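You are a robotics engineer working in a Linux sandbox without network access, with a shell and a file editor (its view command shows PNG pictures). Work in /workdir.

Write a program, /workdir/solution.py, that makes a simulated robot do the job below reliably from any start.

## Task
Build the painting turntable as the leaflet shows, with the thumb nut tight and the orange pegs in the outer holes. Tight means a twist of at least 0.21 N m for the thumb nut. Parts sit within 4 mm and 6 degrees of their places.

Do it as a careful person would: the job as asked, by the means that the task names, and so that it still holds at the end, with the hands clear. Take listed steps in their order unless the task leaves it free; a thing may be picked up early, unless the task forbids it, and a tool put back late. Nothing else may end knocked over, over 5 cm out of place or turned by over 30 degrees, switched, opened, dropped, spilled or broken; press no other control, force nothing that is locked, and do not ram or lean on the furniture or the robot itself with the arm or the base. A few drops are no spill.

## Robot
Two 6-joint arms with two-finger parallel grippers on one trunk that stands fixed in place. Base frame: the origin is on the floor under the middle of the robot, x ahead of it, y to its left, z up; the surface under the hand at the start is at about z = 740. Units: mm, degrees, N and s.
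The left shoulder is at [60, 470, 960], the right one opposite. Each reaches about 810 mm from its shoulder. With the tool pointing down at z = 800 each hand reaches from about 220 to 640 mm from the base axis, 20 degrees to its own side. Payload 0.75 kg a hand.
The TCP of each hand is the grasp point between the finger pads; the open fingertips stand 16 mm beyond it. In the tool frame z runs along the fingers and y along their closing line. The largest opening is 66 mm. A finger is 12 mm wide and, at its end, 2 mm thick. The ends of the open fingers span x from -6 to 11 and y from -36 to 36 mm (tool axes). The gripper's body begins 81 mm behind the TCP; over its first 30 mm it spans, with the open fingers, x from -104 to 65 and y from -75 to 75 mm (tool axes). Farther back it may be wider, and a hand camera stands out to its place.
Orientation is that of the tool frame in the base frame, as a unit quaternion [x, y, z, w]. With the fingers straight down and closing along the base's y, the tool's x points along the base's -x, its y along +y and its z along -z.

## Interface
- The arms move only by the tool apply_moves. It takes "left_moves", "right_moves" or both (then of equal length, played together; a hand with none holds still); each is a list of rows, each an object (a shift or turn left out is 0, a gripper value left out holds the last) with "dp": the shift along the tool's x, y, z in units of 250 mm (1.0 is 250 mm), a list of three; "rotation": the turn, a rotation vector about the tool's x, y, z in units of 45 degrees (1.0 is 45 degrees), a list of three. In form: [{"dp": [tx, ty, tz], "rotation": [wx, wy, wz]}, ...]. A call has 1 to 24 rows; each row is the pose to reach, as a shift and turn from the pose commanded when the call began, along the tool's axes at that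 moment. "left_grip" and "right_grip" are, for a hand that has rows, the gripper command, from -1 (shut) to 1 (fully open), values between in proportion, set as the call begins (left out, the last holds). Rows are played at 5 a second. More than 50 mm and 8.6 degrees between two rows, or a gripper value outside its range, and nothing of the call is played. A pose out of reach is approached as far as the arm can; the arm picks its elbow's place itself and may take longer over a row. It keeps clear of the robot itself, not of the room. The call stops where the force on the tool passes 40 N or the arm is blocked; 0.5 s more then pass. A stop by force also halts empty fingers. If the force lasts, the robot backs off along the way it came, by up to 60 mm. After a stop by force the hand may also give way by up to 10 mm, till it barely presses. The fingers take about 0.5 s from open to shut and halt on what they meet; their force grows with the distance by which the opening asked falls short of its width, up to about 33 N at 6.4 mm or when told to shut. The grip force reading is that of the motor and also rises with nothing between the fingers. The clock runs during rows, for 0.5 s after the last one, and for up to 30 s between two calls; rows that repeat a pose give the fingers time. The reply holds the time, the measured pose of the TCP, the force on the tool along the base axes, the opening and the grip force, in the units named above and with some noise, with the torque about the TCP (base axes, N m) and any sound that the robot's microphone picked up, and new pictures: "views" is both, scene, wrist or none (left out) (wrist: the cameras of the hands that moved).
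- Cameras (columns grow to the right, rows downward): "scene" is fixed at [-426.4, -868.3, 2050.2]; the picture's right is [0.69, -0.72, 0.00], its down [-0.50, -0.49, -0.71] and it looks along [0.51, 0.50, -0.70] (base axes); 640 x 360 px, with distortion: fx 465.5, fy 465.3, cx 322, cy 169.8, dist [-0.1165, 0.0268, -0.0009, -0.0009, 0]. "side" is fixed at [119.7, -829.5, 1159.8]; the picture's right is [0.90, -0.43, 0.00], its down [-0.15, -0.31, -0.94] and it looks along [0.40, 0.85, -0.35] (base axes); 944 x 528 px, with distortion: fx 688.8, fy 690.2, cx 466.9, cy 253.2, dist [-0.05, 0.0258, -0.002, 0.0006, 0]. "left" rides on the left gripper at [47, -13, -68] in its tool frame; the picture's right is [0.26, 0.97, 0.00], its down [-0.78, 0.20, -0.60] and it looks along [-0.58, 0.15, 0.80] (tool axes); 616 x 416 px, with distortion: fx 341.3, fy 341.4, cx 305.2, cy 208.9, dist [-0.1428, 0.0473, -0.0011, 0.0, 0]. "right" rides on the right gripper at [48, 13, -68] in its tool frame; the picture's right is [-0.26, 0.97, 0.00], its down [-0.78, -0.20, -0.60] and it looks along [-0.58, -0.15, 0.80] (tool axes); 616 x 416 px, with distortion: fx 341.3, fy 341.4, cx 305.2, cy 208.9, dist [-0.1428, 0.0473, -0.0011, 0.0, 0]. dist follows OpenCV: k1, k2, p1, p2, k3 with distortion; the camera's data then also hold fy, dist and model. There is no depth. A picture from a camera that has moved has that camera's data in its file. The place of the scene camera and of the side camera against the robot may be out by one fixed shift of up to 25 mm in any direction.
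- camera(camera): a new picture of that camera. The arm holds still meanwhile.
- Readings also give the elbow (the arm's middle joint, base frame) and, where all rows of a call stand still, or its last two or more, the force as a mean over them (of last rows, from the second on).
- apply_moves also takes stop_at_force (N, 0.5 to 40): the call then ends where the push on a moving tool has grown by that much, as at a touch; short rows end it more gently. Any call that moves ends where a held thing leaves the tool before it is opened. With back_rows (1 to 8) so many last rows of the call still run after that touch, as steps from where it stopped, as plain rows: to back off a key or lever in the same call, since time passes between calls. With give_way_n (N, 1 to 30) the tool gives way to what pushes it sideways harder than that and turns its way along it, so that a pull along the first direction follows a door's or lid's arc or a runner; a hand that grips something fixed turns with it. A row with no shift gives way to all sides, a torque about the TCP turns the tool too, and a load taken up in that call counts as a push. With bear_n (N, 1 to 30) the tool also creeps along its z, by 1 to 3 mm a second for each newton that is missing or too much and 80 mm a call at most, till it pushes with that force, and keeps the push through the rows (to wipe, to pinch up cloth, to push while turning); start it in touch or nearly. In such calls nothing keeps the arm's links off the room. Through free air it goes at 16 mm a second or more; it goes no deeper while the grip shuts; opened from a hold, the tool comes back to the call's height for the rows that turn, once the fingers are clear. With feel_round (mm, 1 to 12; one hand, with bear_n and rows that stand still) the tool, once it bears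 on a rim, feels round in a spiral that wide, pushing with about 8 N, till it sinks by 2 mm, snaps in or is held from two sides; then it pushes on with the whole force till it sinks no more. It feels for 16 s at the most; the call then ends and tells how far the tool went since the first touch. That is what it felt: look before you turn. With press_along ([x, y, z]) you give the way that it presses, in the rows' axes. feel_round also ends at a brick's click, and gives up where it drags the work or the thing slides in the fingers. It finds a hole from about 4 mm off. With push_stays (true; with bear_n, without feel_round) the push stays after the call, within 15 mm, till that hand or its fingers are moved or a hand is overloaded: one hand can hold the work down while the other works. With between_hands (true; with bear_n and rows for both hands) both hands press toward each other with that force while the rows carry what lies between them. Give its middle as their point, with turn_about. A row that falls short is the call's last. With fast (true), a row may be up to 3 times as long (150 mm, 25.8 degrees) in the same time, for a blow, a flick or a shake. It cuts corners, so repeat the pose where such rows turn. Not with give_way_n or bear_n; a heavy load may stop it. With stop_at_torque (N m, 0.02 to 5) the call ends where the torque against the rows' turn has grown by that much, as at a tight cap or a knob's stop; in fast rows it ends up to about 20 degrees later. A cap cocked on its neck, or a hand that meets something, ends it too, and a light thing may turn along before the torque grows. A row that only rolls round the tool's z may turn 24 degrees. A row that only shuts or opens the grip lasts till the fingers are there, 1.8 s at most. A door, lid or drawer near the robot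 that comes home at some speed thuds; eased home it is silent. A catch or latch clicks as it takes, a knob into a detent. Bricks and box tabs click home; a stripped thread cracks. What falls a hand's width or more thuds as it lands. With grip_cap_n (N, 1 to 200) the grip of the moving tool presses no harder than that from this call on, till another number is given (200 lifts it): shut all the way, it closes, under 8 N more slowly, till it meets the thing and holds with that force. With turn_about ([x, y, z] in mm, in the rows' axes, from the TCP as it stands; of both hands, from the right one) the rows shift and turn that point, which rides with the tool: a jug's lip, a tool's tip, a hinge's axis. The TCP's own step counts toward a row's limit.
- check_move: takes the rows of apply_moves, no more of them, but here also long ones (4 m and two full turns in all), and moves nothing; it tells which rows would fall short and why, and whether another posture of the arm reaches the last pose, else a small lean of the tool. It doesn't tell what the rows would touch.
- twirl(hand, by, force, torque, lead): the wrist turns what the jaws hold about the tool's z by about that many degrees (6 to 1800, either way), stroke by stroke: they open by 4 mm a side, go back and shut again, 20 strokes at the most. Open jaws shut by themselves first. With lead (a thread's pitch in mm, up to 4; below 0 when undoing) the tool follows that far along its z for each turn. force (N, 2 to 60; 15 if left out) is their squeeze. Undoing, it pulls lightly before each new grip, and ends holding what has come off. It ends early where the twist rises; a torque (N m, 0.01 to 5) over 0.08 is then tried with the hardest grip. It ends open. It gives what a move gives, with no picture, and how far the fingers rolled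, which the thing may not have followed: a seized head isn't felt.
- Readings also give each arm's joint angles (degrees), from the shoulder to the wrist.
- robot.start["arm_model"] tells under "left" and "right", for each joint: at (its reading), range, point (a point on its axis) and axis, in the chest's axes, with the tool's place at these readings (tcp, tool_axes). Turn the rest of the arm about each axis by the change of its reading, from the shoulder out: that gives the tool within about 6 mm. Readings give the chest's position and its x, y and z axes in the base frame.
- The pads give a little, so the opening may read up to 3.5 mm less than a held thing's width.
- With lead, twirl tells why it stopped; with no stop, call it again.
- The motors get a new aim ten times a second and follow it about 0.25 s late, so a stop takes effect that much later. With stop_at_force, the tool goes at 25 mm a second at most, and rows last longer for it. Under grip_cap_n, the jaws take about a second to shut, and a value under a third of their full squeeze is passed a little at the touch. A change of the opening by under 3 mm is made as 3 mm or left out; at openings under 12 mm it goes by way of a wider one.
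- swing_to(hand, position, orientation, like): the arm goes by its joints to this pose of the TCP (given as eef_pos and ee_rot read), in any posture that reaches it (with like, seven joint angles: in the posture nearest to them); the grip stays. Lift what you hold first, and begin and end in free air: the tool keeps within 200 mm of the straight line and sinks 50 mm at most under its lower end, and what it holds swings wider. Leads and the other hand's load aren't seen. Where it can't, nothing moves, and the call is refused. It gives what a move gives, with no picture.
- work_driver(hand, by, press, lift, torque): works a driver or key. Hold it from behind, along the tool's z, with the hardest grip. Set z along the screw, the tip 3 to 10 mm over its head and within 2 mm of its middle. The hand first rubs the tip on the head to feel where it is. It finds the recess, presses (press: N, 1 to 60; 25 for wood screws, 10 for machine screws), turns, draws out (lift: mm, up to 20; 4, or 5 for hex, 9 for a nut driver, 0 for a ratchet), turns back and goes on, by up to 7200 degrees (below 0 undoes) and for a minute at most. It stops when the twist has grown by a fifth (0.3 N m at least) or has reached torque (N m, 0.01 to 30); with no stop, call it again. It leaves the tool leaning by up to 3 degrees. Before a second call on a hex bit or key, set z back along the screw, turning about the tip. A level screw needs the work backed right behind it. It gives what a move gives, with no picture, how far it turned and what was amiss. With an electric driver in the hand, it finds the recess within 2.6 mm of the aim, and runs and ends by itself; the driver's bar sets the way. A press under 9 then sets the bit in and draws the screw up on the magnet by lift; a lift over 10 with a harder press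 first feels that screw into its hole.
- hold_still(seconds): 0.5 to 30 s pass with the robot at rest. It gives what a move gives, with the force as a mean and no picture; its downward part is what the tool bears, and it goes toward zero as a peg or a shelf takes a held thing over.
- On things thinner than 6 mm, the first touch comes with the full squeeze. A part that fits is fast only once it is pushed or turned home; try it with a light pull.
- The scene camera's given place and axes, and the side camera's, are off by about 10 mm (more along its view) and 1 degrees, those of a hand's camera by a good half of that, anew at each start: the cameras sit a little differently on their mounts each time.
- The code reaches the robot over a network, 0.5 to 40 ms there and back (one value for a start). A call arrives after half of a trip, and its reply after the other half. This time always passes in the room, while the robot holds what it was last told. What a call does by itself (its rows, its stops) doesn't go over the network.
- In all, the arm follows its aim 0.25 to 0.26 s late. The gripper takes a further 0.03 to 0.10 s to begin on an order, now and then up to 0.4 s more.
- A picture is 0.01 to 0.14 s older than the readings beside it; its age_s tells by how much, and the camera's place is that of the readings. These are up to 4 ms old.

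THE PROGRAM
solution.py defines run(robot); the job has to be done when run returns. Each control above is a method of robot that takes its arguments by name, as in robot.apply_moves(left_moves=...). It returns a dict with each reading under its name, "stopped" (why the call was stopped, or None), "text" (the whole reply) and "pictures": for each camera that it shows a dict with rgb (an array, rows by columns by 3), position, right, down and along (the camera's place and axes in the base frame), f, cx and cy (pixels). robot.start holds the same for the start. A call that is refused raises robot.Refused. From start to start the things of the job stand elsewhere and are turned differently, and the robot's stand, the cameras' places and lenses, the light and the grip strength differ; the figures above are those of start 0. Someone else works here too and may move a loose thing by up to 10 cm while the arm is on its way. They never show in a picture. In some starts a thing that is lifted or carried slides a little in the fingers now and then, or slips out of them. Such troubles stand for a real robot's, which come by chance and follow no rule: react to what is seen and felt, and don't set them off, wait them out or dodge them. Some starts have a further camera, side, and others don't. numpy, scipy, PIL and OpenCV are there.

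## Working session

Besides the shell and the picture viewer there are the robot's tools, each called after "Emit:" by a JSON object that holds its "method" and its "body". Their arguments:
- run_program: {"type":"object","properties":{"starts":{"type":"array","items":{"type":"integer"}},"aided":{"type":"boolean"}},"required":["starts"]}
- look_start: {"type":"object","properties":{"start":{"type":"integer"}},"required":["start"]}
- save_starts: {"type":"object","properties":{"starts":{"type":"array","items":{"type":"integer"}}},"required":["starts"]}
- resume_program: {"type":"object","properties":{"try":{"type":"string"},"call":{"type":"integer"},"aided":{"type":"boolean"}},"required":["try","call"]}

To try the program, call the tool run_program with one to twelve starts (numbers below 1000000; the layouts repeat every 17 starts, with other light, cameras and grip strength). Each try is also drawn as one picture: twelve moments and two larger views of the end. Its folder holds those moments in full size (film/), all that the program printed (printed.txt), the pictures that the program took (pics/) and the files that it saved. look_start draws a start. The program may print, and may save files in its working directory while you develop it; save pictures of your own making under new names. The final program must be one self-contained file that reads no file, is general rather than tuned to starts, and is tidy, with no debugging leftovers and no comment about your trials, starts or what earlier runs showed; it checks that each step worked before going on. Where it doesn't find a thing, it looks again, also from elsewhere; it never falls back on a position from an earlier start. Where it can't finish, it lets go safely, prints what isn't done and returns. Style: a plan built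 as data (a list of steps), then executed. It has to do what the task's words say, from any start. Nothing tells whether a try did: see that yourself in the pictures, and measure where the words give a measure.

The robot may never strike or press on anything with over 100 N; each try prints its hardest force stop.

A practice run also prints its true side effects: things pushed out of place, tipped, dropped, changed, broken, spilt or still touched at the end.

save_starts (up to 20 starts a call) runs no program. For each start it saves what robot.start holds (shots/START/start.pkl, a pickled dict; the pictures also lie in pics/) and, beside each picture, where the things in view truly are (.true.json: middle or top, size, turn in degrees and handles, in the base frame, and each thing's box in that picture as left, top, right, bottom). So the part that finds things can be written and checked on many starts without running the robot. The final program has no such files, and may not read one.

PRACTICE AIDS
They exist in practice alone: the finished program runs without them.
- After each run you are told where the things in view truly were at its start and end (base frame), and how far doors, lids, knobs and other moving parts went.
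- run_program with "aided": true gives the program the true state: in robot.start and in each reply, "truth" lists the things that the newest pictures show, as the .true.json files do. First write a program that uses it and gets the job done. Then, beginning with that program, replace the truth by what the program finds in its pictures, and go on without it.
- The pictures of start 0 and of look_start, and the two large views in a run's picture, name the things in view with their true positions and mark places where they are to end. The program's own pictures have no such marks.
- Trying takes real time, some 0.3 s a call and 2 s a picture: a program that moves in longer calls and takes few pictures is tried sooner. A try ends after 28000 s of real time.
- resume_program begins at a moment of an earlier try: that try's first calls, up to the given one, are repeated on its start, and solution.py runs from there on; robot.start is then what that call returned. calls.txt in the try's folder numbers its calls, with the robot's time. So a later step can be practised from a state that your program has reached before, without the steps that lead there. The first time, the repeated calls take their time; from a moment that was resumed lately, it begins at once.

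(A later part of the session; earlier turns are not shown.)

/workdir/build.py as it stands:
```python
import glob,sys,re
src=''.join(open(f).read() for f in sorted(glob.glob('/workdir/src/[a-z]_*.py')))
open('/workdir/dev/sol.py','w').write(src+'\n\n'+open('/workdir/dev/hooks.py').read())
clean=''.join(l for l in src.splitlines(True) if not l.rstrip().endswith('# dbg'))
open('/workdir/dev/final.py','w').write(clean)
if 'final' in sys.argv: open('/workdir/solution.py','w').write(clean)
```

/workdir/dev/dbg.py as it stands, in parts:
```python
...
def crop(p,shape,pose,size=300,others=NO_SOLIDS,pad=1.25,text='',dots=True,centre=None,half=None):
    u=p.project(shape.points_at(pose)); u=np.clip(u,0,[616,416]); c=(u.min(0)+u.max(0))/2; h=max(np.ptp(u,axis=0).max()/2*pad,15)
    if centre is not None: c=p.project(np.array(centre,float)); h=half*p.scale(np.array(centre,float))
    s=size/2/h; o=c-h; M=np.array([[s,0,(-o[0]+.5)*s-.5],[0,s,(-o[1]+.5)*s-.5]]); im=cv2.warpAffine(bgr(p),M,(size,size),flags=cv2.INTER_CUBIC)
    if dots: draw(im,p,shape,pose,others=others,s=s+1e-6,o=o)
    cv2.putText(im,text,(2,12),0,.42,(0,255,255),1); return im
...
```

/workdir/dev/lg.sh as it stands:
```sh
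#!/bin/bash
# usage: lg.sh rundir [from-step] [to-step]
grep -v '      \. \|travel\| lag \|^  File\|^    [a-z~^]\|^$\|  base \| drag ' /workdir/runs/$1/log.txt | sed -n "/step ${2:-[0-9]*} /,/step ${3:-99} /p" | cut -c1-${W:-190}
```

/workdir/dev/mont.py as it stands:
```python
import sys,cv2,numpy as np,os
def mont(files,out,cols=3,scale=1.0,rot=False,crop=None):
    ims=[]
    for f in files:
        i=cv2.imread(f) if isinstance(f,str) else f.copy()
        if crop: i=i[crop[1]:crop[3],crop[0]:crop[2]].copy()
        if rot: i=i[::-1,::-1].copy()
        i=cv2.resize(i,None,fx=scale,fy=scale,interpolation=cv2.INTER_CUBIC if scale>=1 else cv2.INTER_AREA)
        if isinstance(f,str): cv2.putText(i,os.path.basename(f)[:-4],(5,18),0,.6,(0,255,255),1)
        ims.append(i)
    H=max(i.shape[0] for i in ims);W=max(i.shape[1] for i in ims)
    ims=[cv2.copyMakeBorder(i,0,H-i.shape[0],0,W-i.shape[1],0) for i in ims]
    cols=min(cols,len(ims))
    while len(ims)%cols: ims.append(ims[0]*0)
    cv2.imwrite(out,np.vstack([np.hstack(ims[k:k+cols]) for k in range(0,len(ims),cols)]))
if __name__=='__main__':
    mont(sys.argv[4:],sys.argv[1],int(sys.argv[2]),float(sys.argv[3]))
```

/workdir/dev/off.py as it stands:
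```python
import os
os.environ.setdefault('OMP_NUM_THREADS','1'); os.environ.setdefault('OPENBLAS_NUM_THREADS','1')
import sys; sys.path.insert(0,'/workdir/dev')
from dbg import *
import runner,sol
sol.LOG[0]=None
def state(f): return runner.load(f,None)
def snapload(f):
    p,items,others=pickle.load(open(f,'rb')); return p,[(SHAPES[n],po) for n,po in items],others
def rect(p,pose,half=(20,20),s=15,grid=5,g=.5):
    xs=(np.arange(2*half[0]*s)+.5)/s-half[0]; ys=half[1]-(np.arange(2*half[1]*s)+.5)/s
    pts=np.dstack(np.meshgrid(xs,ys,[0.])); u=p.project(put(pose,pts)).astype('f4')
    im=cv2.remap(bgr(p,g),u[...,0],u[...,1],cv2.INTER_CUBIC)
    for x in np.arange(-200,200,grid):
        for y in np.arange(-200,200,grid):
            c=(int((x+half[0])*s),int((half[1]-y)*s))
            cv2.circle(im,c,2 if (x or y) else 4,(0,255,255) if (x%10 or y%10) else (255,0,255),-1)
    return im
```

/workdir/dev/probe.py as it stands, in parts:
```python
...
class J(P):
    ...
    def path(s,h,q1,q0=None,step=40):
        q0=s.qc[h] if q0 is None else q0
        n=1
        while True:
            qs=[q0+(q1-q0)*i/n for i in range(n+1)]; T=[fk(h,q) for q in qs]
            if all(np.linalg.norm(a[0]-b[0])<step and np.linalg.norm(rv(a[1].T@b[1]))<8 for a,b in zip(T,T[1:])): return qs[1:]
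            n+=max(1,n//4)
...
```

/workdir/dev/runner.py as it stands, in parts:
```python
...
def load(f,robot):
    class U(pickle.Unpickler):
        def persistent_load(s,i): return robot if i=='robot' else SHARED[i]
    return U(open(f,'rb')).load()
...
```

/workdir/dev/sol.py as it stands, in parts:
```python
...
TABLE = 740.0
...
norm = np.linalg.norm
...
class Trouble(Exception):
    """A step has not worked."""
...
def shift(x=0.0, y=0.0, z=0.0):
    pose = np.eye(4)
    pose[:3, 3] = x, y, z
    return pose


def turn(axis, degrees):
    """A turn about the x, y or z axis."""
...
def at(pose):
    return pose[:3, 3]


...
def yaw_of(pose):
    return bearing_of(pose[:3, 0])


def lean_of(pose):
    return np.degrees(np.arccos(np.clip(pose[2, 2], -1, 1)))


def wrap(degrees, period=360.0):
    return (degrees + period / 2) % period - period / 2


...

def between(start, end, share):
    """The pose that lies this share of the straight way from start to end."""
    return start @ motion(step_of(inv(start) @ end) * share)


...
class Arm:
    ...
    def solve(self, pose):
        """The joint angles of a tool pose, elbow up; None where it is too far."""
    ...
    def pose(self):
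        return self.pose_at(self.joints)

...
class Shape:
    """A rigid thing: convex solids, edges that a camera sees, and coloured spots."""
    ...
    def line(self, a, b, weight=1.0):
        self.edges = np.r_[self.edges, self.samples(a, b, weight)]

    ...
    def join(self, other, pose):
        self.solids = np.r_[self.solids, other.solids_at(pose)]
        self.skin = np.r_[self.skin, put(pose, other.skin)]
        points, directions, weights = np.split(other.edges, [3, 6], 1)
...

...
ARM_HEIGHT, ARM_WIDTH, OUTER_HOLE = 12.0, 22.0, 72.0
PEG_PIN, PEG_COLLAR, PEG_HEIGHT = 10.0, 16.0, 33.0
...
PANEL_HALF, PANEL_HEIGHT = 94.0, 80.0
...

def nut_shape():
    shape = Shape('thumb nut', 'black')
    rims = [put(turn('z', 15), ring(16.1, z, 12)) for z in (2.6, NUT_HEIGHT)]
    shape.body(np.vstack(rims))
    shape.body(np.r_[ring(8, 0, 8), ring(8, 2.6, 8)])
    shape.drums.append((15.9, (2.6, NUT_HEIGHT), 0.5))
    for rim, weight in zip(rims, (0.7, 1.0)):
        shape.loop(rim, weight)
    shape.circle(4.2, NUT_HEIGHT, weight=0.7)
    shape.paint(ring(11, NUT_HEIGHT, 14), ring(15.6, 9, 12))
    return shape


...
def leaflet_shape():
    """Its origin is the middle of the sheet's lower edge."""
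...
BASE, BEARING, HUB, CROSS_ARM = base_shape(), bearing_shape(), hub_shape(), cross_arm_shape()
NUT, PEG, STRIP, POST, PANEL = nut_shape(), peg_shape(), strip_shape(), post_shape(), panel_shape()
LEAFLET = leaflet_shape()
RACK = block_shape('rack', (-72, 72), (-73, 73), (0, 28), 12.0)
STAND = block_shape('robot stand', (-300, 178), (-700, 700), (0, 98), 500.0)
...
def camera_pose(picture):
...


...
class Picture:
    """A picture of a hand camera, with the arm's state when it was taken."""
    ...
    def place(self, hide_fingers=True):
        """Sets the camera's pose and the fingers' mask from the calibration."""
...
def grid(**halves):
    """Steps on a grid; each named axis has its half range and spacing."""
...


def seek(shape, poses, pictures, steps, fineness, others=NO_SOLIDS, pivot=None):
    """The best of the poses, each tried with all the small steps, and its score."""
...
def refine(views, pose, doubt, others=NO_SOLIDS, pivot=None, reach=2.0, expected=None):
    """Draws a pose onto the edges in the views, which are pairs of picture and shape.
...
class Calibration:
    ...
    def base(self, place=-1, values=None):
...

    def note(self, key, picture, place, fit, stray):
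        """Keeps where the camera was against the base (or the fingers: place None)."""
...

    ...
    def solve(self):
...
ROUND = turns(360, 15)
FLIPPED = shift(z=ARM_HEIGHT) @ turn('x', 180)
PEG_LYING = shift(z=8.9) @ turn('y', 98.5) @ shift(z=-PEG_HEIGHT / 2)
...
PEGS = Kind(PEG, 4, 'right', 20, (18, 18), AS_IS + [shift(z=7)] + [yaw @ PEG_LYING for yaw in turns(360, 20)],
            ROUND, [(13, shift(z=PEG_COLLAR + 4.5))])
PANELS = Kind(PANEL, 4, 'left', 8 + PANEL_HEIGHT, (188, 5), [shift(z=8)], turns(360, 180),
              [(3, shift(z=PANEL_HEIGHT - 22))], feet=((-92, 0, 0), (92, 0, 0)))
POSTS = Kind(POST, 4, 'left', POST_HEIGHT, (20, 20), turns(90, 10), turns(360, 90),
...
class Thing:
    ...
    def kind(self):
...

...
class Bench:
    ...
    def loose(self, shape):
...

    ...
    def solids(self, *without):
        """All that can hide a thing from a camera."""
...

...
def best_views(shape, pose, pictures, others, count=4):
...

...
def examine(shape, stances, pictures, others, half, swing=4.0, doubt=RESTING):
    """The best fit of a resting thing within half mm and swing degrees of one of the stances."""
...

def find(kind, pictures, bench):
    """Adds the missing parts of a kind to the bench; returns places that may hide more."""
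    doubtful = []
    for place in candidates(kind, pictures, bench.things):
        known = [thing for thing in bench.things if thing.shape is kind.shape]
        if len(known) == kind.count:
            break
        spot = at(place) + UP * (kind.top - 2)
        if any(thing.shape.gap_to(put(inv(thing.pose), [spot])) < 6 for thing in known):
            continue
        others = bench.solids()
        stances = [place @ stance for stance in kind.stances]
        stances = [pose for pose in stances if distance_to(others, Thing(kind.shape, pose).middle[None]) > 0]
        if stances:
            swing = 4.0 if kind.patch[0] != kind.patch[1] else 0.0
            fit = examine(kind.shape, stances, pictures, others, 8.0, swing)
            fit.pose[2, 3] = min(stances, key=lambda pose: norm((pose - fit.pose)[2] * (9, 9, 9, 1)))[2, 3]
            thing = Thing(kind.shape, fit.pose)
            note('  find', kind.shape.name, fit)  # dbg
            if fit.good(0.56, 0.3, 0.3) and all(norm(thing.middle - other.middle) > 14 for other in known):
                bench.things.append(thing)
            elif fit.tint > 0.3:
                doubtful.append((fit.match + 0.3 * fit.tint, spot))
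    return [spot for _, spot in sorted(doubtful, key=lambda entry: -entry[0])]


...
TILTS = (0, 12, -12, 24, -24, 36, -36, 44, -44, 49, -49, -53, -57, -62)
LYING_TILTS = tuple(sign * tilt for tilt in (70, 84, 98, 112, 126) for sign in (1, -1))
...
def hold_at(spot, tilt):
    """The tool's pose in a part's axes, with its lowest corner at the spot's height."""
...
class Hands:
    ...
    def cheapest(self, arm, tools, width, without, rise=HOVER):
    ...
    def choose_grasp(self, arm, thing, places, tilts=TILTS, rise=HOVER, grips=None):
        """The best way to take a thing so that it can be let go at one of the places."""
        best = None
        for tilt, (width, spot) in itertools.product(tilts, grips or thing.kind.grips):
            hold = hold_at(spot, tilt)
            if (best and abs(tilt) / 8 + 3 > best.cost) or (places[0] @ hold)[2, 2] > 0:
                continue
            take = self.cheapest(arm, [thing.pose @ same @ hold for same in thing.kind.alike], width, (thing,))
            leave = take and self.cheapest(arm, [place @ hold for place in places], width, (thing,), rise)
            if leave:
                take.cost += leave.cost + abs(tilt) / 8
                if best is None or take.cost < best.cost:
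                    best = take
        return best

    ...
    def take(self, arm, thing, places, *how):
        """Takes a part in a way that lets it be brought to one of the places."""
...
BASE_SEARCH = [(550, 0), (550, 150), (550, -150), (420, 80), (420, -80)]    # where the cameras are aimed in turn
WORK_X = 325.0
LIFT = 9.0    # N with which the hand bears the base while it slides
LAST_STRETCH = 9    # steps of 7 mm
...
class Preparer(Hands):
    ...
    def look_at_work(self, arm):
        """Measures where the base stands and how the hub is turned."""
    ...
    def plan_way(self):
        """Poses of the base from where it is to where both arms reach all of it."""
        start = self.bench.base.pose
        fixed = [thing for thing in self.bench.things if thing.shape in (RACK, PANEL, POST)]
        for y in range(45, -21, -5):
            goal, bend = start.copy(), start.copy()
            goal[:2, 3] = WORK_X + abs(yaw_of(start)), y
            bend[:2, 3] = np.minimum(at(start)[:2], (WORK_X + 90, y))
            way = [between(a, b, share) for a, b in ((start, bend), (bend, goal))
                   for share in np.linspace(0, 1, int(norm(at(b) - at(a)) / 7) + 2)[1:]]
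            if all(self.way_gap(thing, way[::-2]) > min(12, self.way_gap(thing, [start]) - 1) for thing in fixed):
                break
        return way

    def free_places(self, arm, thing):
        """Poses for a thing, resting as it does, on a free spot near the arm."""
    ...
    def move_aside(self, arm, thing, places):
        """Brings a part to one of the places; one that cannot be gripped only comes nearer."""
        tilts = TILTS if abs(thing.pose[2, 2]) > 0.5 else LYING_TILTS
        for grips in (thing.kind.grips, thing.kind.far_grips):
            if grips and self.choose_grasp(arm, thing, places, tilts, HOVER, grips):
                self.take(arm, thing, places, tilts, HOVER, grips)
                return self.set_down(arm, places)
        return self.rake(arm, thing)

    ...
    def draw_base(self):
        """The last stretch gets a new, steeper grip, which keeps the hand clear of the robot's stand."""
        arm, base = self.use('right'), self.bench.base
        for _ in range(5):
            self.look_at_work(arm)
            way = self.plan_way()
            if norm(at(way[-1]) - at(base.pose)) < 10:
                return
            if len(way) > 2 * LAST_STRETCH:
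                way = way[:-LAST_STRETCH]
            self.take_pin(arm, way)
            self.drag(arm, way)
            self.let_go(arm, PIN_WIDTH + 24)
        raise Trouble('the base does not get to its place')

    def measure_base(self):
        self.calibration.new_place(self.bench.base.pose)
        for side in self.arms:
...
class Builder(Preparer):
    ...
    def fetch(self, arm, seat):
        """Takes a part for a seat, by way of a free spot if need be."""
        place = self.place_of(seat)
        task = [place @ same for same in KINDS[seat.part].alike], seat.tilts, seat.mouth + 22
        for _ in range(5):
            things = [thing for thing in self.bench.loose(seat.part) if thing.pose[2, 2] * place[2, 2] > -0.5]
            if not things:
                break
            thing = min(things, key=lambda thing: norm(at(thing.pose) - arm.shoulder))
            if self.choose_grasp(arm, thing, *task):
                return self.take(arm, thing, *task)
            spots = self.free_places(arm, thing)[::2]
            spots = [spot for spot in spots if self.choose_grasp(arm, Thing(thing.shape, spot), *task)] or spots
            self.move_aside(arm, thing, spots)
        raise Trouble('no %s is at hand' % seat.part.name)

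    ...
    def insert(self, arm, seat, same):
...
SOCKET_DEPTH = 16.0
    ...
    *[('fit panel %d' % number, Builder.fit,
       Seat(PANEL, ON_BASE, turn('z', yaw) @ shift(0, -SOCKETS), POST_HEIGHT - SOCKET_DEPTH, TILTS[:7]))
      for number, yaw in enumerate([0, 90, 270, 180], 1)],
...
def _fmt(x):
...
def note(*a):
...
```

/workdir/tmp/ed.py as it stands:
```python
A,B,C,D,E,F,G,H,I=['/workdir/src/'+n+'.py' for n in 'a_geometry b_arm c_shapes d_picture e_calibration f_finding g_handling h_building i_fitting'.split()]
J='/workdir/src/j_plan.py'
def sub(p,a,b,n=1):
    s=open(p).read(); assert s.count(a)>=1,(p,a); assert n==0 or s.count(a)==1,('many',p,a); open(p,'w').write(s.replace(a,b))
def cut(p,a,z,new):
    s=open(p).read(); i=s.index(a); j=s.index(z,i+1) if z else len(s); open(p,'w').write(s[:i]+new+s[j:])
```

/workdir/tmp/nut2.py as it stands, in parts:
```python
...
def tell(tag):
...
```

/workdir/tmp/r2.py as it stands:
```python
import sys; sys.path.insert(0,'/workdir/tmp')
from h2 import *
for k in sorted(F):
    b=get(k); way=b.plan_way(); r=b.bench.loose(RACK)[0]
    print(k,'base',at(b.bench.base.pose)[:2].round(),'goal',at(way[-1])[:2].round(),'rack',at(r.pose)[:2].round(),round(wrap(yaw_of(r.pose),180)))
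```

```bash
cd /workdir && cat > tmp/e1.py <<'E'
import sys; sys.path.insert(0,'/workdir/tmp')
from ed import *
sub(H,"WORK_X = 325.0\n","WORK_X, WORK_YAW = 332.0, -7.0    # turned so, its far side faces the left arm a little\n")
sub(H,"""            goal, bend = start.copy(), start.copy()
            goal[:2, 3] = WORK_X + abs(yaw_of(start)), y
            bend[:2, 3] = np.minimum(at(start)[:2], (WORK_X + 90, y))
            way = [between(a, b, share) for a, b in ((start, bend), (bend, goal))
                   for share in np.linspace(0, 1, int(norm(at(b) - at(a)) / 7) + 2)[1:]]
""","""            goal, bend = shift(WORK_X, y, at(start)[2]) @ turn('z', WORK_YAW), start.copy()
            bend[:2, 3] = np.minimum(at(start)[:2], (WORK_X + 85, y))
            way = [between(a, b, share) for a, b in ((start, bend), (bend, goal))
                   for share in np.linspace(0, 1, int(apart(a, b) / 7) + 2)[1:]]
""")
sub(H,"            if norm(at(way[-1]) - at(base.pose)) < 10:\n","            if apart(way[-1], base.pose) < 12 + 3 * attempt:\n")
sub(H,"""        for _ in range(5):
            self.look_at_work(arm)
            way = self.plan_way()""","""        for attempt in range(5):
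            self.look_at_work(arm)
            way = self.plan_way()""")
sub(A,"def between(start",'''def apart(one, other):
    """How far two level poses differ; a degree of turn counts as 4 mm."""
    return max(norm(at(one) - at(other)), 4 * abs(wrap(yaw_of(one) - yaw_of(other))))


def between(start''')
sub(F,"[(3, shift(z=PANEL_HEIGHT - 22))], feet","[(3, shift(x, 0, PANEL_HEIGHT - 22)) for x in (0, -25)], feet")
sub(G,"take.cost += leave.cost + abs(tilt) / 8","take.cost += leave.cost + (abs(tilt) + abs(spot[0, 3])) / 8")
sub(J,"POST_HEIGHT - SOCKET_DEPTH, TILTS[:7]))","POST_HEIGHT - SOCKET_DEPTH, TILTS[:11]))")
cut(I,"        for _ in range(5):\n            things = [thing for thing in self.bench.loose(seat.part)","        raise Trouble('no %s is at hand'",'''        for _ in range(5):
            things = [thing for thing in self.bench.loose(seat.part) if thing.pose[2, 2] * place[2, 2] > -0.5]
            things.sort(key=lambda thing: norm(at(thing.pose) - arm.shoulder))
            for thing in things:
                if self.choose_grasp(arm, thing, *task):
                    return self.take(arm, thing, *task)
            if not things or seat.part is PANEL:    # a panel does not stand outside its rack
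                break
            spots = self.free_places(arm, things[0])[::2]
            spots = [spot for spot in spots if self.choose_grasp(arm, Thing(seat.part, spot), *task)]
            if not spots:
                break
            self.move_aside(arm, things[0], spots)
''')
E
python3 tmp/e1.py && python3 build.py && python3 tmp/r2.py; W=200 dev/lg.sh 060_start71 1 2 | grep -v calibrated | cut -c1-150 | head -50; W=200 dev/lg.sh 060_start71 7 | head -30
```

```text
0 base [561.  23.] goal [332.  45.] rack [470. 263.] -26
1 base [556.  19.] goal [332.  45.] rack [556. 253.] -21
2 base [564.  20.] goal [332.  45.] rack [491. 266.] -16
3 base [559. -37.] goal [332.   5.] rack [524. 212.] 14
4 base [561.  16.] goal [332.  30.] rack [494. 228.] 0
5 base [559.  19.] goal [332.  45.] rack [480. 254.] 11
6 base [558. -41.] goal [332.  40.] rack [571. 211.] -3
7 base [560.  20.] goal [332.  35.] rack [482. 247.] 12
8 base [560.  19.] goal [332.  40.] rack [461. 244.] 2
9 base [557.  20.] goal [332.  25.] rack [467. 230.] 3
10 base [560.  23.] goal [332.  45.] rack [601. 252.] 17
11 base [558.  24.] goal [332.  45.] rack [506. 261.] -24
12 base [563.  23.] goal [332.  45.] rack [573. 248.] -15
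13 base [561.  21.] goal [332.  45.] rack [461. 243.] -8
14 base [558.  12.] goal [332.  45.] rack [537. 260.] 8
15 base [559.  18.] goal [332.  45.] rack [531. 275.] 3
16 base [556.  19.] goal [332.  45.] rack [516. 238.] -6
  41 === step 1 find the parts wall 135 cpu 29
  53   find panel [(528.6 194.4 748.0 y14.2 l0.0) m0.84 s1.00 t0.79]
  53   find panel [(519.9 229.4 748.0 y14.2 l0.0) m0.79 s0.71 t0.82]
  53   find panel [(537.6 159.4 748.0 y14.2 l0.0) m0.86 s0.93 t0.87]
  53   find panel [(510.8 264.3 748.0 y14.2 l0.0) m0.94 s0.81 t0.82]
  53   find post [(372.0 329.6 740.0 y75.7 l0.0) m0.92 s1.00 t1.00]
  53   find post [(725.1 248.2 740.0 y-5.7 l0.0) m0.90 s1.00 t1.00]
  53   find post [(589.4 362.3 740.0 y7.0 l0.0) m0.91 s1.00 t1.00]
  53   find post [(789.9 298.8 740.0 y12.3 l0.0) m0.87 s1.00 t1.00]
  68   find peg strip [(563.4 -433.3 740.0 y-1.0 l0.0) m0.80 s1.00 t0.92]
  68   find cross arm [(547.9 -323.3 752.0 y-2.2 l180.0) m0.77 s1.00 t1.00]
  68   find cross arm [(604.7 -377.0 752.0 y177.5 l180.0) m0.90 s1.00 t0.99]
  68   find hub [(532.8 -254.9 740.0 y83.1 l0.0) m0.80 s1.00 t0.99]
  68   find bearing [(375.8 -473.7 740.0 y0.0 l0.0) m0.98 s1.00 t0.99]
  68   find thumb nut [(671.0 -220.9 740.0 y15.7 l0.0) m0.89 s1.00 t0.66]
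  68   find peg [(585.6 -433.8 747.0 y-0.0 l0.0) m0.84 s1.00 t0.63]
  68   find peg [(540.5 -433.0 747.0 y-0.0 l0.0) m0.87 s1.00 t0.59]
  68   find peg [(554.3 -193.0 740.0 y-0.0 l0.0) m0.80 s1.00 t0.61]
  68   find peg [(419.4 -316.0 740.0 y0.0 l0.0) m0.81 s1.00 t0.48]
  68 thing base (558.8 -37.1 768.3 y-0.9 l0.0)
  68 thing robot stand (0.0 0.0 740.0 y0.0 l0.0)
  68 thing leaflet (735.4 -40.5 745.7 y-0.9 l0.9)
  68 thing panel (528.6 194.4 748.0 y14.2 l0.0)
  68 thing panel (519.9 229.4 748.0 y14.2 l0.0)
  68 thing panel (537.6 159.4 748.0 y14.2 l0.0)
  68 thing panel (510.8 264.3 748.0 y14.2 l0.0)
  68 thing post (372.0 329.6 740.0 y75.7 l0.0)
  68 thing post (725.1 248.2 740.0 y-5.7 l0.0)
  68 thing post (589.4 362.3 740.0 y7.0 l0.0)
  68 thing post (789.9 298.8 740.0 y12.3 l0.0)
  68 thing peg strip (563.4 -433.3 740.0 y-1.0 l0.0)
  68 thing cross arm (547.9 -323.3 752.0 y-2.2 l180.0)
  68 thing cross arm (604.7 -377.0 752.0 y177.5 l180.0)
  68 thing hub (532.8 -254.9 740.0 y83.1 l0.0)
  68 thing bearing (375.8 -473.7 740.0 y0.0 l0.0)
  68 thing thumb nut (671.0 -220.9 740.0 y15.7 l0.0)
  68 thing peg (585.6 -433.8 747.0 y-0.0 l0.0)
  68 thing peg (540.5 -433.0 747.0 y-0.0 l0.0)
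  68 thing peg (554.3 -193.0 740.0 y-0.0 l0.0)
  68 thing peg (419.4 -316.0 740.0 y0.0 l0.0)
  68 thing rack (524.2 211.9 740.0 y14.2 l0.0)
  68 === step 2 clear the way of the base wall 230 cpu 48
 242 === step 7 fit the lower cross arm wall 572 cpu 103
 245   work [(329.1 -13.3 768.1 y5.2 l0.0) m0.84 s0.78 t1.00] was (329.2 -13.0 768.1 y5.3 l0.0)
 245   cross [(328.6 -12.3 776.7 y104.4 l0.0) m0.67 s1.00 t1.00] spin 0.48
 245 TROUBLE fit the lower cross arm no cross arm is at hand Traceback (most recent call last):
sol.Trouble: no cross arm is at hand
 254   work [(328.5 -12.9 768.0 y5.2 l0.0) m0.83 s0.78 t1.00] was (329.1 -13.3 768.1 y5.2 l0.0)
 254   cross [(328.5 -12.1 776.1 y104.2 l0.1) m0.67 s1.00 t1.00] spin -0.20
 254 TROUBLE fit the lower cross arm no cross arm is at hand Traceback (most recent call last):
sol.Trouble: no cross arm is at hand
 264   work [(328.9 -12.6 767.9 y5.2 l0.0) m0.83 s0.78 t1.00] was (328.5 -12.9 768.1 y5.2 l0.0)
 264   cross [(329.5 -12.4 775.3 y104.9 l0.0) m0.71 s1.00 t1.00] spin 0.64
 264 TROUBLE fit the lower cross arm no cross arm is at hand Traceback (most recent call last):
sol.Trouble: no cross arm is at hand
 273   work [(328.9 -12.6 768.2 y5.1 l0.0) m0.82 s0.79 t1.00] was (328.9 -12.6 768.1 y5.2 l0.0)
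 273   cross [(329.0 -12.3 774.8 y104.6 l0.0) m0.82 s1.00 t1.00] spin -0.28
 273 TROUBLE fit the lower cross arm no cross arm is at hand Traceback (most recent call last):
sol.Trouble: no cross arm is at hand
```

```bash
cd /workdir && cat tmp/h3.py dev/hooks.py dev/dbg.py | head -120; ls runs/060_start71/pics | head -60; ls runs/060_start71/snaps | head; sed -n 54,70p runs/060_start71/calls.txt | cut -c1-200
```

```text
import sys; sys.path.insert(0,'/workdir/tmp')
from h2 import *
ks=[int(x) for x in sys.argv[1:]] or sorted(F)
for k in ks:
    b=get(k); way=b.plan_way(); b.bench.move_base(way[-1]); out=[]
    seats={}
    for st in PLAN:
        if len(st)>2: seats.setdefault(st[2].part,[]).append(st[2])
    for t in list(b.bench.things):
        if t.shape in KINDS and t.shape not in (STRIP,PANEL):
            arm=b.arms[t.kind.side]; r=norm((t.middle-arm.shoulder)[:2])
            if r>640 or r<300 or abs(t.pose[2,2])<.5:
                places=b.free_places(arm,t)
                how=TILTS if abs(t.pose[2,2])>.5 else LYING_TILTS,HOVER
                g=b.choose_grasp(arm,t,places,*how); far=''
                if g is None: g=b.choose_grasp(arm,t,places,*how,t.kind.far_grips); far='FAR'
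                print(k,t.shape.name,'r%.0f l%.0f'%(r,lean_of(t.pose)),far,g and ('%.1f l%.0f'%(g.cost,180-lean_of(g.tool)),arm.joints_for(g.tool).round(0),g.opening),flush=True)
import os as _os, time as _time
np.set_printoptions(suppress=True,precision=2,linewidth=200)
LOG=[None]; CALLS=[0]; SHOTS=[0]
def _fmt(x):
    if isinstance(x,Fit): return '[%s m%.2f s%.2f t%.2f]'%(_fmt(x.pose),x.match,x.seen,x.tint)
    if isinstance(x,np.ndarray) and x.shape==(4,4): return '(%.1f %.1f %.1f y%.1f l%.1f)'%(*at(x),yaw_of(x),lean_of(x))
    if isinstance(x,(float,np.floating)): return '%.2f'%x
    return str(x)
def note(*a):
    if LOG[0]: LOG[0].write('%4d '%CALLS[0]+' '.join(map(_fmt,a))+'\n'); LOG[0].flush()
def trace(arm,pose,learn,force):
    e=arm.miss(pose); r=pose[:3,:3]@step_of(inv(pose)@arm.pose)[3:]
    note('      .',arm.side[0],'z%.1f'%at(pose)[2],'e',e.round(1),'r',r.round(1),'dq',(arm.joints-arm.goal).round(2),'tr',(arm.command-arm.joints).round(1),'F',arm.force.round(0),'' if learn else 'hold',np.array(force).round(0) if np.any(force) else '')
def snap(name,p,items,others=None):
    if not LOG[0]: return
    im=cv2.resize((255*(p.rgb[...,::-1]/255.)**.7).astype('u1'),None,fx=2,fy=2,interpolation=cv2.INTER_CUBIC)
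    for (shape,pose),col in zip(items,[(0,0,255),(255,255,0),(255,0,255)]*5):
        si=Sight(p,shape,pose,NO_SOLIDS if others is None else others)
        for u in p.project(put(pose,si.edges[:,:3])):
            u=u*2+.5; cv2.circle(im,(int(u[0]*16),int(u[1]*16)),20,col,-1,cv2.LINE_AA,4)
    cv2.putText(im,'%d %s'%(CALLS[0],name),(5,25),0,.9,(0,255,255),2)
    _os.makedirs('snaps',exist_ok=True); cv2.imwrite('snaps/%04d_%s.jpg'%(CALLS[0],name.replace(' ','_')),im)
    import copy,pickle as _pk
    q=copy.copy(p); q.arm=copy.copy(p.arm); q.arm.robot=None; q.arm.reply=None; q.arm.load=None
    _pk.dump((q,[(sh.name,po) for sh,po in items],others),open('snaps/%04d_%s.pkl'%(CALLS[0],name.replace(' ','_')),'wb'))
import os
os.environ.setdefault('OMP_NUM_THREADS','1'); os.environ.setdefault('OPENBLAS_NUM_THREADS','1')
import sys,pickle,glob,time
from sol import *
from mont import mont
cv2.setNumThreads(1)
np.set_printoptions(suppress=True,precision=2,linewidth=200)
def bgr(p,g=.6): return np.ascontiguousarray((255*(p.rgb[...,::-1]/255.)**g).astype('u1'))
def draw(im,p,shape,pose,col=(0,0,255),others=NO_SOLIDS,s=1,o=(0,0)):
    si=Sight(p,shape,pose,others)
    for u in p.project(put(pose,si.edges[:,:3])):
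        u=(u-o+.5)*s-.5; cv2.circle(im,(int(u[0]*16),int(u[1]*16)),10 if s==1 else 18,col,-1,cv2.LINE_AA,4)
    return im
def maskline(im,p):
    cv2.drawContours(im,cv2.findContours(p.free,1,2)[0],-1,(255,255,0),1); return im
def crop(p,shape,pose,size=300,others=NO_SOLIDS,pad=1.25,text='',dots=True,centre=None,half=None):
    u=p.project(shape.points_at(pose)); u=np.clip(u,0,[616,416]); c=(u.min(0)+u.max(0))/2; h=max(np.ptp(u,axis=0).max()/2*pad,15)
    if centre is not None: c=p.project(np.array(centre,float)); h=half*p.scale(np.array(centre,float))
    s=size/2/h; o=c-h; M=np.array([[s,0,(-o[0]+.5)*s-.5],[0,s,(-o[1]+.5)*s-.5]]); im=cv2.warpAffine(bgr(p),M,(size,size),flags=cv2.INTER_CUBIC)
    if dots: draw(im,p,shape,pose,others=others,s=s+1e-6,o=o)
    cv2.putText(im,text,(2,12),0,.42,(0,255,255),1); return im
DATA={int(f.split('start')[1].split('/')[0]):f for f in sorted(glob.glob('/workdir/runs/01[012]_*/data.pkl'))}
def load(n):
    st,out=pickle.load(open(DATA[n],'rb'))
    class R: start=st
    A={s:Arm(R,s) for s in('right','left')}; P=[]
    for s,t,r in out:
        A[s].read(r); p=Picture(A[s]); p.tag=t; p.truth=r.get('truth',[]); P.append(p)
    return A,P
def loadc(n):
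    A,P=load(n); c=pickle.load(open(f'/workdir/tmp/cal_{n}.pkl','rb'))
    for s,a in A.items(): a.offsets,a.mount=c[s]
    for p in P: p.place()
    C=Calibration(list(A.values())); C.base=lambda: c['base']
    for a in A.values(): C.see_white([p for p in P if p.arm is a and p.tag=='cal'])
    return A,P,c['base']
def truth(n):
    import json
    try: return json.load(open(f'/workdir/shots/{n%17}/pics/000_scene.true.json'))['things']
    except Exception: return []
SH={'ball bearing':BEARING,'turntable hub':HUB,'cross arm':CROSS_ARM,'canvas peg':PEG,'grooved post':POST,'splash panel':PANEL}
def tpose(t):
    h=t['size'][2]
    return shift(*t['centre'])@turn('z',t['yaw'])@turn('x',t['tilt'])@shift(z=-h/2)
def ortho(P,z,xr=(150,900),yr=(-560,540),c=1.5):
    xs,ys=np.arange(xr[1],xr[0],-c),np.arange(yr[1],yr[0],-c)
    pts=np.dstack(np.meshgrid(xs,ys,[z],indexing='ij')).astype('f4'); tot=0; W=1e-9
    for p in P:
        u=p.project(pts); d=pts-at(p.pose); w=(-unit(d)[...,2])**24*sample(p.free,u)
        tot=tot+w[...,None]*sample(bgr(p),u); W=W+w
    im=np.ascontiguousarray((tot/W[...,None]).astype('u1'))
    for x in range(0,1000,100):
        for y in range(-600,600,100): cv2.drawMarker(im,(int((yr[1]-y)/c),int((xr[1]-x)/c)),(0,255,255),0,7 if y else 13)
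    return im

SHAPES={s.name:s for s in list(KINDS)+[BASE,LEAFLET,RACK,STAND]}
def bench_of(n):
    b=Bench(); L=pickle.load(open(f'/workdir/tmp/bench_{n}.pkl','rb')); b.move_base(L[0][1])
    b.things+=[Thing(SHAPES[s],p) for s,p in L[2:]]
    pan=b.loose(PANEL); m=np.mean([at(p.pose) for p in pan],0); b.things.append(Thing(RACK,shift(*m[:2],TABLE)@turn('z',yaw_of(pan[0].pose))))
    return b
def plan_view(things,s=.36,text='',extra=()):
    im=np.full((int(720*s),int(1100*s),3),255,'u1'); col={'red':(0,0,255),'orange':(0,140,255),'wood':(40,120,170),'grey':(110,110,110),'black':(0,0,0),'blue':(255,0,0),None:(0,170,0)}
    for sh,P,c in [(t.shape,t.pose,col[t.shape.colour]) for t in things]+list(extra):
        p=sh.points_at(P); u=np.c_[550-p[:,1],870-p[:,0]]*s
        cv2.polylines(im,[cv2.convexHull((u*16).astype('i4'))],True,c,1,cv2.LINE_AA,4)
    cv2.putText(im,text,(2,12),0,.42,(0,0,0),1); im[-1]=0; im[:,-1]=0; return im
000_left.json
000_left.png
000_right.json
000_right.png
000_scene.json
000_scene.png
000_side.json
000_side.png
003_right.json
003_right.png
006_right.json
006_right.png
010_right.json
010_right.png
012_right.json
012_right.png
015_right.json
015_right.png
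017_right.json
017_right.png
020_right.json
020_right.png
024_right.json
024_right.png
027_right.json
027_right.png
030_right.json
030_right.png
036_left.json
036_left.png
038_left.json
038_left.png
042_left.json
042_left.png
045_left.json
045_left.png
048_left.json
048_left.png
052_left.json
052_left.png
055_left.json
055_left.png
061_left.json
061_left.png
064_left.json
064_left.png
066_left.json
066_left.png
069_left.json
069_left.png
071_left.json
071_left.png
075_right.json
075_right.png
077_right.json
077_right.png
080_right.json
080_right.png
082_right.json
082_right.png
0071_work.jpg
0071_work.pkl
0117_work.jpg
0117_work.pkl
0145_work.jpg
0145_work.pkl
0170_work.jpg
0170_work.pkl
0173_see_bearing.jpg
0173_see_bearing.pkl
54 144.2 s apply_moves
55 148.1 s apply_moves
56 148.8 s apply_moves
57 151.1 s apply_moves
58 151.8 s apply_moves
59 153.9 s apply_moves
60 154.7 s apply_moves
61 156.7 s apply_moves
62 157.5 s apply_moves
63 159.6 s apply_moves
64 160.4 s apply_moves
65 162.3 s apply_moves
66 163.0 s apply_moves
67 164.9 s apply_moves
68 165.7 s apply_moves
69 177.1 s apply_moves
70 179.4 s apply_moves
```

```bash
cd /workdir && ls runs/060_start71/pics | grep png | sed -n 26,45p | tr '\n' ' '; cat runs/060_start71/pics/075_right.json | cut -c1-600; cat >> dev/off.py <<'E'
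def pics(run,b,side,lo,hi):
    import json
    from PIL import Image
    arm=b.arms[side]; given=b.calibration.given[list(b.arms).index(side)]; out=[]
    for f in sorted(glob.glob('/workdir/runs/%s/pics/*_%s.png'%(run,side))):
        if lo<=int(os.path.basename(f).split('_')[0])<=hi:
            d=json.load(open(f[:-3]+'json')); d['rgb']=np.array(Image.open(f).convert('RGB'))
            j,w=arm.joints,arm.width
            arm.joints=arm.solve(camera_pose(d)@inv(given)); arm.width=66; arm.reply={'pictures':{side:d}}
            out.append(Picture(arm)); out[-1].name=os.path.basename(f); arm.joints,arm.width=j,w
    return out
E
cat > tmp/f1.py <<'E'
import sys; sys.path.insert(0,'/workdir/dev')
from off import *
b=state('/workdir/runs/060_start71/state_2_68.pkl')
P=pics('060_start71',b,'right',75,93); print([p.name for p in P])
ims=[]
for t in b.bench.loose(CROSS_ARM):
    others=b.bench.solids(t)
    for flip in (np.eye(4),FLIPPED):
        fit=examine(CROSS_ARM,[t.pose@flip],P,others,4); print(sol._fmt(fit))
        V=best_views(CROSS_ARM,fit.pose,P,others)
        print([round(seek(CROSS_ARM,[fit.pose],V,grid(x=(2,1),y=(2,1)),f,others)[1],3) for f in (2,1)])
        ims+= [crop(p,CROSS_ARM,fit.pose,360,others,1.05,p.name,dots=flip is FLIPPED) for p in V]
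cv2.imwrite('tmp/o.jpg',np.vstack([np.hstack(ims[i:i+4]) for i in range(0,16,4)]))
E
python3 tmp/f1.py
```

```text
071_left.png 075_right.png 077_right.png 080_right.png 082_right.png 084_right.png 087_right.png 089_right.png 093_right.png 144_right.png 175_right.png 178_right.png 181_right.png 183_right.png 186_right.png 191_left.png 193_left.png 195_left.png 199_left.png 204_right.png {"position": [308.8, -34.7, 1083.7], "right": [0.9977, 0.0191, 0.0646], "down": [0.0192, -0.9998, -0.0013], "along": [0.0645, 0.0026, -0.9979], "f": 341.3, "cx": 305.2, "cy": 208.9, "fy": 341.4, "dist": [-0.1428, 0.0473, -0.0011, 0.0, 0], "model": "radial", "age_s": 0.097}
['075_right.png', '077_right.png', '080_right.png', '082_right.png', '084_right.png', '087_right.png', '089_right.png', '093_right.png']
[(548.3 -322.6 750.0 y-2.2 l180.0) m0.73 s1.00 t1.00]
[np.float64(1.153), np.float64(1.153)]
[(548.1 -323.0 739.1 y-2.4 l0.0) m0.74 s1.00 t1.00]
[np.float64(1.171), np.float64(1.171)]
[(603.8 -376.2 750.7 y177.4 l180.0) m0.88 s1.00 t0.99]
[np.float64(1.192), np.float64(1.192)]
[(604.2 -376.2 738.7 y177.4 l0.0) m0.77 s1.00 t0.99]
[np.float64(1.119), np.float64(1.119)]
```

View /workdir/tmp/o.jpg

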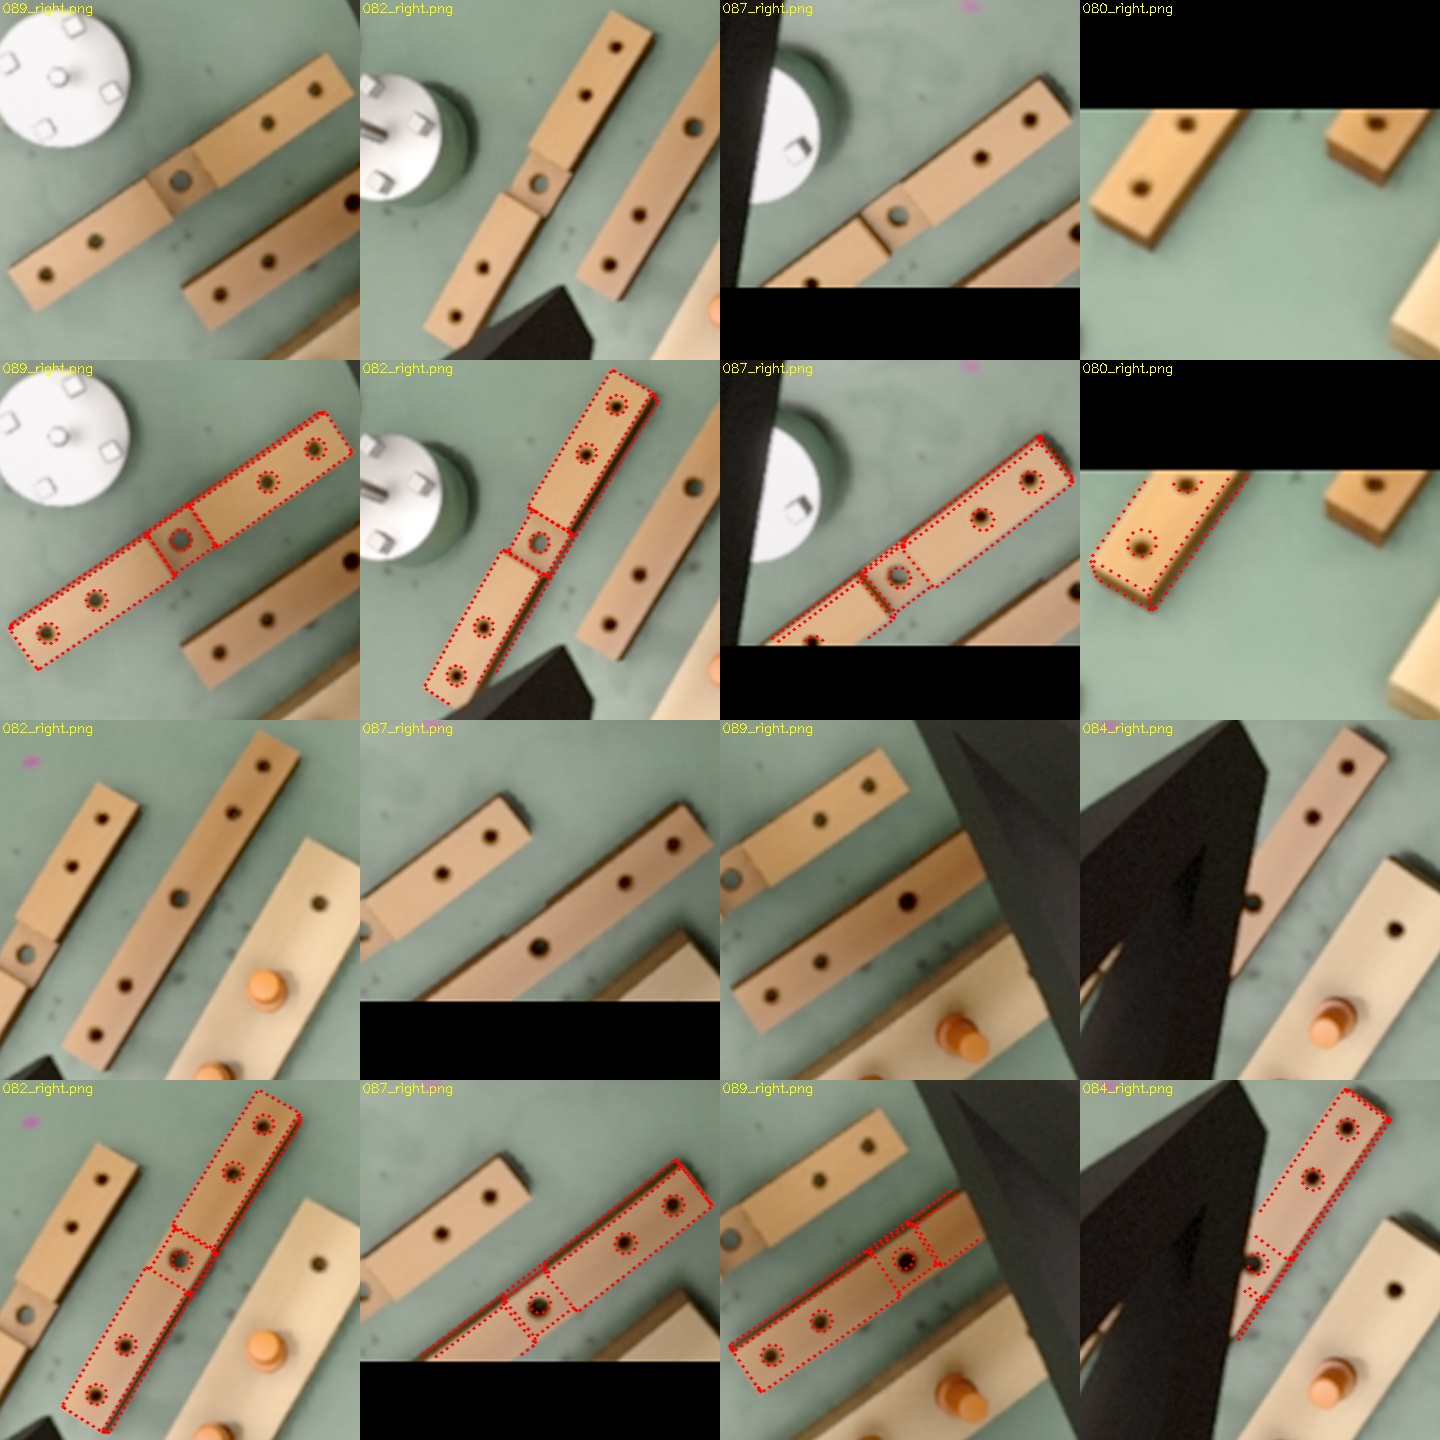

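```bash
cd /workdir && cat > tmp/f2.py <<'E'
import sys; sys.path.insert(0,'/workdir/dev')
from off import *
N=Shape('notch','wood',1.5)
for x in (-11.3,11.3): N.line((x,-8,ARM_HEIGHT),(x,8,ARM_HEIGHT))
for f in sorted(glob.glob('/workdir/runs/05[36]_*/state_2_*.pkl')+glob.glob('/workdir/runs/060_*/state_2_*.pkl')):
    run=f.split('/')[3]; b=state(f)
    for a in b.arms.values(): a.__dict__.setdefault('footing',np.eye(4))
    fs=sorted(glob.glob('/workdir/runs/%s/pics/*.png'%run)); names=[os.path.basename(x) for x in fs]
    idx=[i for i in range(10,len(names)) if 'right' in names[i] and 'left' in names[i-1]][0]
    lo=int(names[idx].split('_')[0]); P=pics(run,b,'right',lo,lo+40)[:7]
    out=[]
    for t in b.bench.loose(CROSS_ARM):
        others=b.bench.solids(t); pose=t.pose if t.pose[2,2]>0 else t.pose@FLIPPED
        V=best_views(CROSS_ARM,pose,P,others)
        pose=examine(CROSS_ARM,[pose],P,others,4).pose
        s=seek(N,[pose],V,grid(x=(1,0.5)),1.0,others)[1]
        fit=refine([(p,N) for p in V],pose,[.5,.1,.1,.01,.01,.1],others,reach=1.0)
        out.append('%s s%.2f m%.2f seen%.2f'%('up' if t.pose[2,2]>0 else 'dn',s,fit.match,fit.seen))
    print(run,sorted(out),flush=True)
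E
python3 tmp/f2.py
```

```text
053_start37 ['dn s-0.04 m0.00 seen1.00', 'up s0.52 m0.79 seen1.00']
053_start38 ['dn s-0.05 m0.00 seen1.00', 'up s0.40 m0.61 seen1.00']
053_start43 ['dn s-0.04 m0.00 seen1.00', 'up s0.55 m0.70 seen1.00']
053_start44 ['dn s-0.04 m0.00 seen1.00', 'up s0.36 m0.62 seen1.00']
053_start47 ['dn s-0.04 m0.00 seen1.00', 'up s0.49 m0.81 seen1.00']
053_start49 ['dn s-0.06 m0.00 seen1.00', 'up s0.58 m1.00 seen1.00']
053_start50 ['dn s-0.04 m0.00 seen1.00', 'up s0.48 m0.66 seen1.00']
053_start58 ['dn s-0.06 m0.00 seen1.00', 'up s0.45 m0.66 seen1.00']
056_start39 ['dn s-0.06 m0.00 seen1.00', 'up s0.42 m0.50 seen1.00']
056_start42 ['dn s-0.04 m0.00 seen1.00', 'up s0.47 m0.67 seen1.00']
056_start45 ['dn s-0.05 m0.00 seen1.00', 'up s0.47 m0.55 seen1.00']
056_start46 ['dn s-0.05 m0.00 seen1.00', 'up s0.42 m0.72 seen1.00']
056_start48 ['dn s-0.02 m0.00 seen1.00', 'up s0.37 m0.50 seen1.00']
056_start51 ['dn s-0.05 m0.00 seen1.00', 'up s0.45 m0.72 seen1.00']
056_start52 ['dn s-0.05 m0.00 seen1.00', 'up s0.50 m0.97 seen1.00']
056_start53 ['dn s-0.07 m0.00 seen1.00', 'up s0.49 m0.86 seen1.00']
056_start57 ['dn s-0.02 m0.00 seen1.00', 'up s0.40 m0.35 seen1.00']
060_start59 ['dn s-0.06 m0.00 seen1.00', 'up s0.50 m0.86 seen1.00']
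060_start60 ['dn s-0.05 m0.00 seen1.00', 'up s0.55 m0.85 seen1.00']
060_start61 ['dn s-0.03 m0.00 seen1.00', 'up s0.49 m0.90 seen1.00']
060_start64 ['dn s-0.03 m0.00 seen1.00', 'up s0.48 m0.84 seen1.00']
060_start66 ['dn s-0.06 m0.00 seen1.00', 'up s0.58 m0.79 seen1.00']
060_start67 ['dn s-0.03 m0.00 seen1.00', 'up s0.44 m0.68 seen1.00']
060_start71 ['dn s-0.05 m0.00 seen1.00', 'dn s0.46 m0.83 seen1.00']
060_start74 ['dn s-0.02 m0.00 seen1.00', 'up s0.30 m0.36 seen1.00']
060_start75 ['dn s-0.05 m0.00 seen1.00', 'up s0.48 m0.81 seen1.00']
```

```bash
cd /workdir && cat > tmp/e2.py <<'E'
import sys; sys.path.insert(0,'/workdir/tmp')
from ed import *
sub(C,"def nut_shape():",'''def notch_shape():
    """The edges that run across the top of a cross arm whose notch is up."""
    shape = Shape('notch', spacing=1.5)
    for x in (-11.3, 11.3):
        shape.line((x, -8, ARM_HEIGHT), (x, 8, ARM_HEIGHT))
    return shape


def nut_shape():''')
sub(C,"LEAFLET = leaflet_shape()\n","NOTCH, LEAFLET = notch_shape(), leaflet_shape()\n")
sub(F,"def find(kind, pictures, bench):",'''def side_up(pose, pictures, others):
    """The pose of a cross arm, notch up or down as the edges across its top tell."""
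    pose = pose if pose[2, 2] > 0 else pose @ FLIPPED
    _, score = seek(NOTCH, [pose], best_views(NOTCH, pose, pictures, others), grid(x=(1.5, 0.5)), 1.0, others)
    note('  notch', score)  # dbg
    return pose if score > 0.12 else pose @ FLIPPED


def find(kind, pictures, bench):''')
sub(F,"            fit.pose[2, 3] = min(stances,","            if kind.shape is CROSS_ARM:\n                fit.pose = side_up(fit.pose, pictures, others)\n            fit.pose[2, 3] = min(stances,")
sub(F,"            ROUND, [(13, shift(z=PEG_COLLAR + 4.5))])","""            ROUND, [(13, shift(z=PEG_COLLAR + 4.5))],
            [(PEG_HEIGHT, shift(3, 0, PEG_HEIGHT / 2) @ turn('y', -90) @ turn('z', 90))])""")
cut(H,"        tilts = TILTS if abs(thing.pose[2, 2]) > 0.5 else LYING_TILTS","            if grips and","""        usual = TILTS if abs(thing.pose[2, 2]) > 0.5 else LYING_TILTS
        for tilts, grips in ((usual, thing.kind.grips), (TILTS, thing.kind.far_grips)):
""")
E
python3 tmp/e2.py; python3 build.py; cat > tmp/r4.py <<'E'
import sys; sys.path.insert(0,'/workdir/dev')
from off import *
b=state('/workdir/runs/060_start61/state_17_799.pkl')
arm=b.arms['right']; t=b.bench.loose(PEG)[0]; print(sol._fmt(t.pose))
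b.bench.things=[x for x in b.bench.things if x.shape is not STRIP]
for r in (620,650,680,710,740,770):
    out=[]
    for rel in range(0,181,22):
        t.pose=shift(*arm.shoulder[:2],TABLE)@turn('z',15)@shift(r)@turn('z',rel)@PEG_LYING
        s=''
        for c,tilts,grips in (('a',LYING_TILTS,PEGS.grips),('e',(0,),PEGS.far_grips)):
            gs=[b.cheapest(arm,[t.pose@same@hold_at(spot,tilt) for same in PEGS.alike],w,(t,)) for tilt in tilts for w,spot in grips]
            g=min(filter(None,gs),key=lambda g:g.cost,default=None)
            s+=c+('%4.1f/%2.0f'%(g.cost,180-lean_of(g.tool)) if g else '   -   ')
        out.append(s)
    print(r,' | '.join(out),flush=True)
E
python3 tmp/r4.py
```

```text
(676.5 -251.7 740.0 y0.0 l0.0)
620 a 2.2/31e   -    | a 1.4/31e   -    | a 1.4/20e 2.1/31 | a 1.5/20e 1.6/31 | a 1.7/15e 3.8/31 | a 1.5/21e 1.7/17 | a 1.4/21e 1.6/17 | a 1.3/21e 1.5/31 | a 1.3/21e 5.7/17
650 a 1.3/31e   -    | a 1.7/28e   -    | a 1.9/31e   -    | a 2.4/31e 1.7/31 | a   -   e 2.9/31 | a 1.9/32e 3.4/31 | a 1.8/21e 1.6/31 | a 1.4/28e 4.1/31 | a 1.4/32e   -   
680 a   -   e   -    | a 2.8/31e   -    | a 3.6/31e   -    | a   -   e   -    | a   -   e   -    | a   -   e 2.5/31 | a 1.9/32e 3.9/31 | a 2.5/32e   -    | a 1.8/32e   -   
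710 a   -   e   -    | a   -   e   -    | a   -   e   -    | a   -   e   -    | a   -   e   -    | a   -   e   -    | a   -   e   -    | a 4.8/32e   -    | a   -   e   -   
740 a   -   e   -    | a   -   e   -    | a   -   e   -    | a   -   e   -    | a   -   e   -    | a   -   e   -    | a   -   e   -    | a   -   e   -    | a   -   e   -   
770 a   -   e   -    | a   -   e   -    | a   -   e   -    | a   -   e   -    | a   -   e   -    | a   -   e   -    | a   -   e   -    | a   -   e   -    | a   -   e   -   
```

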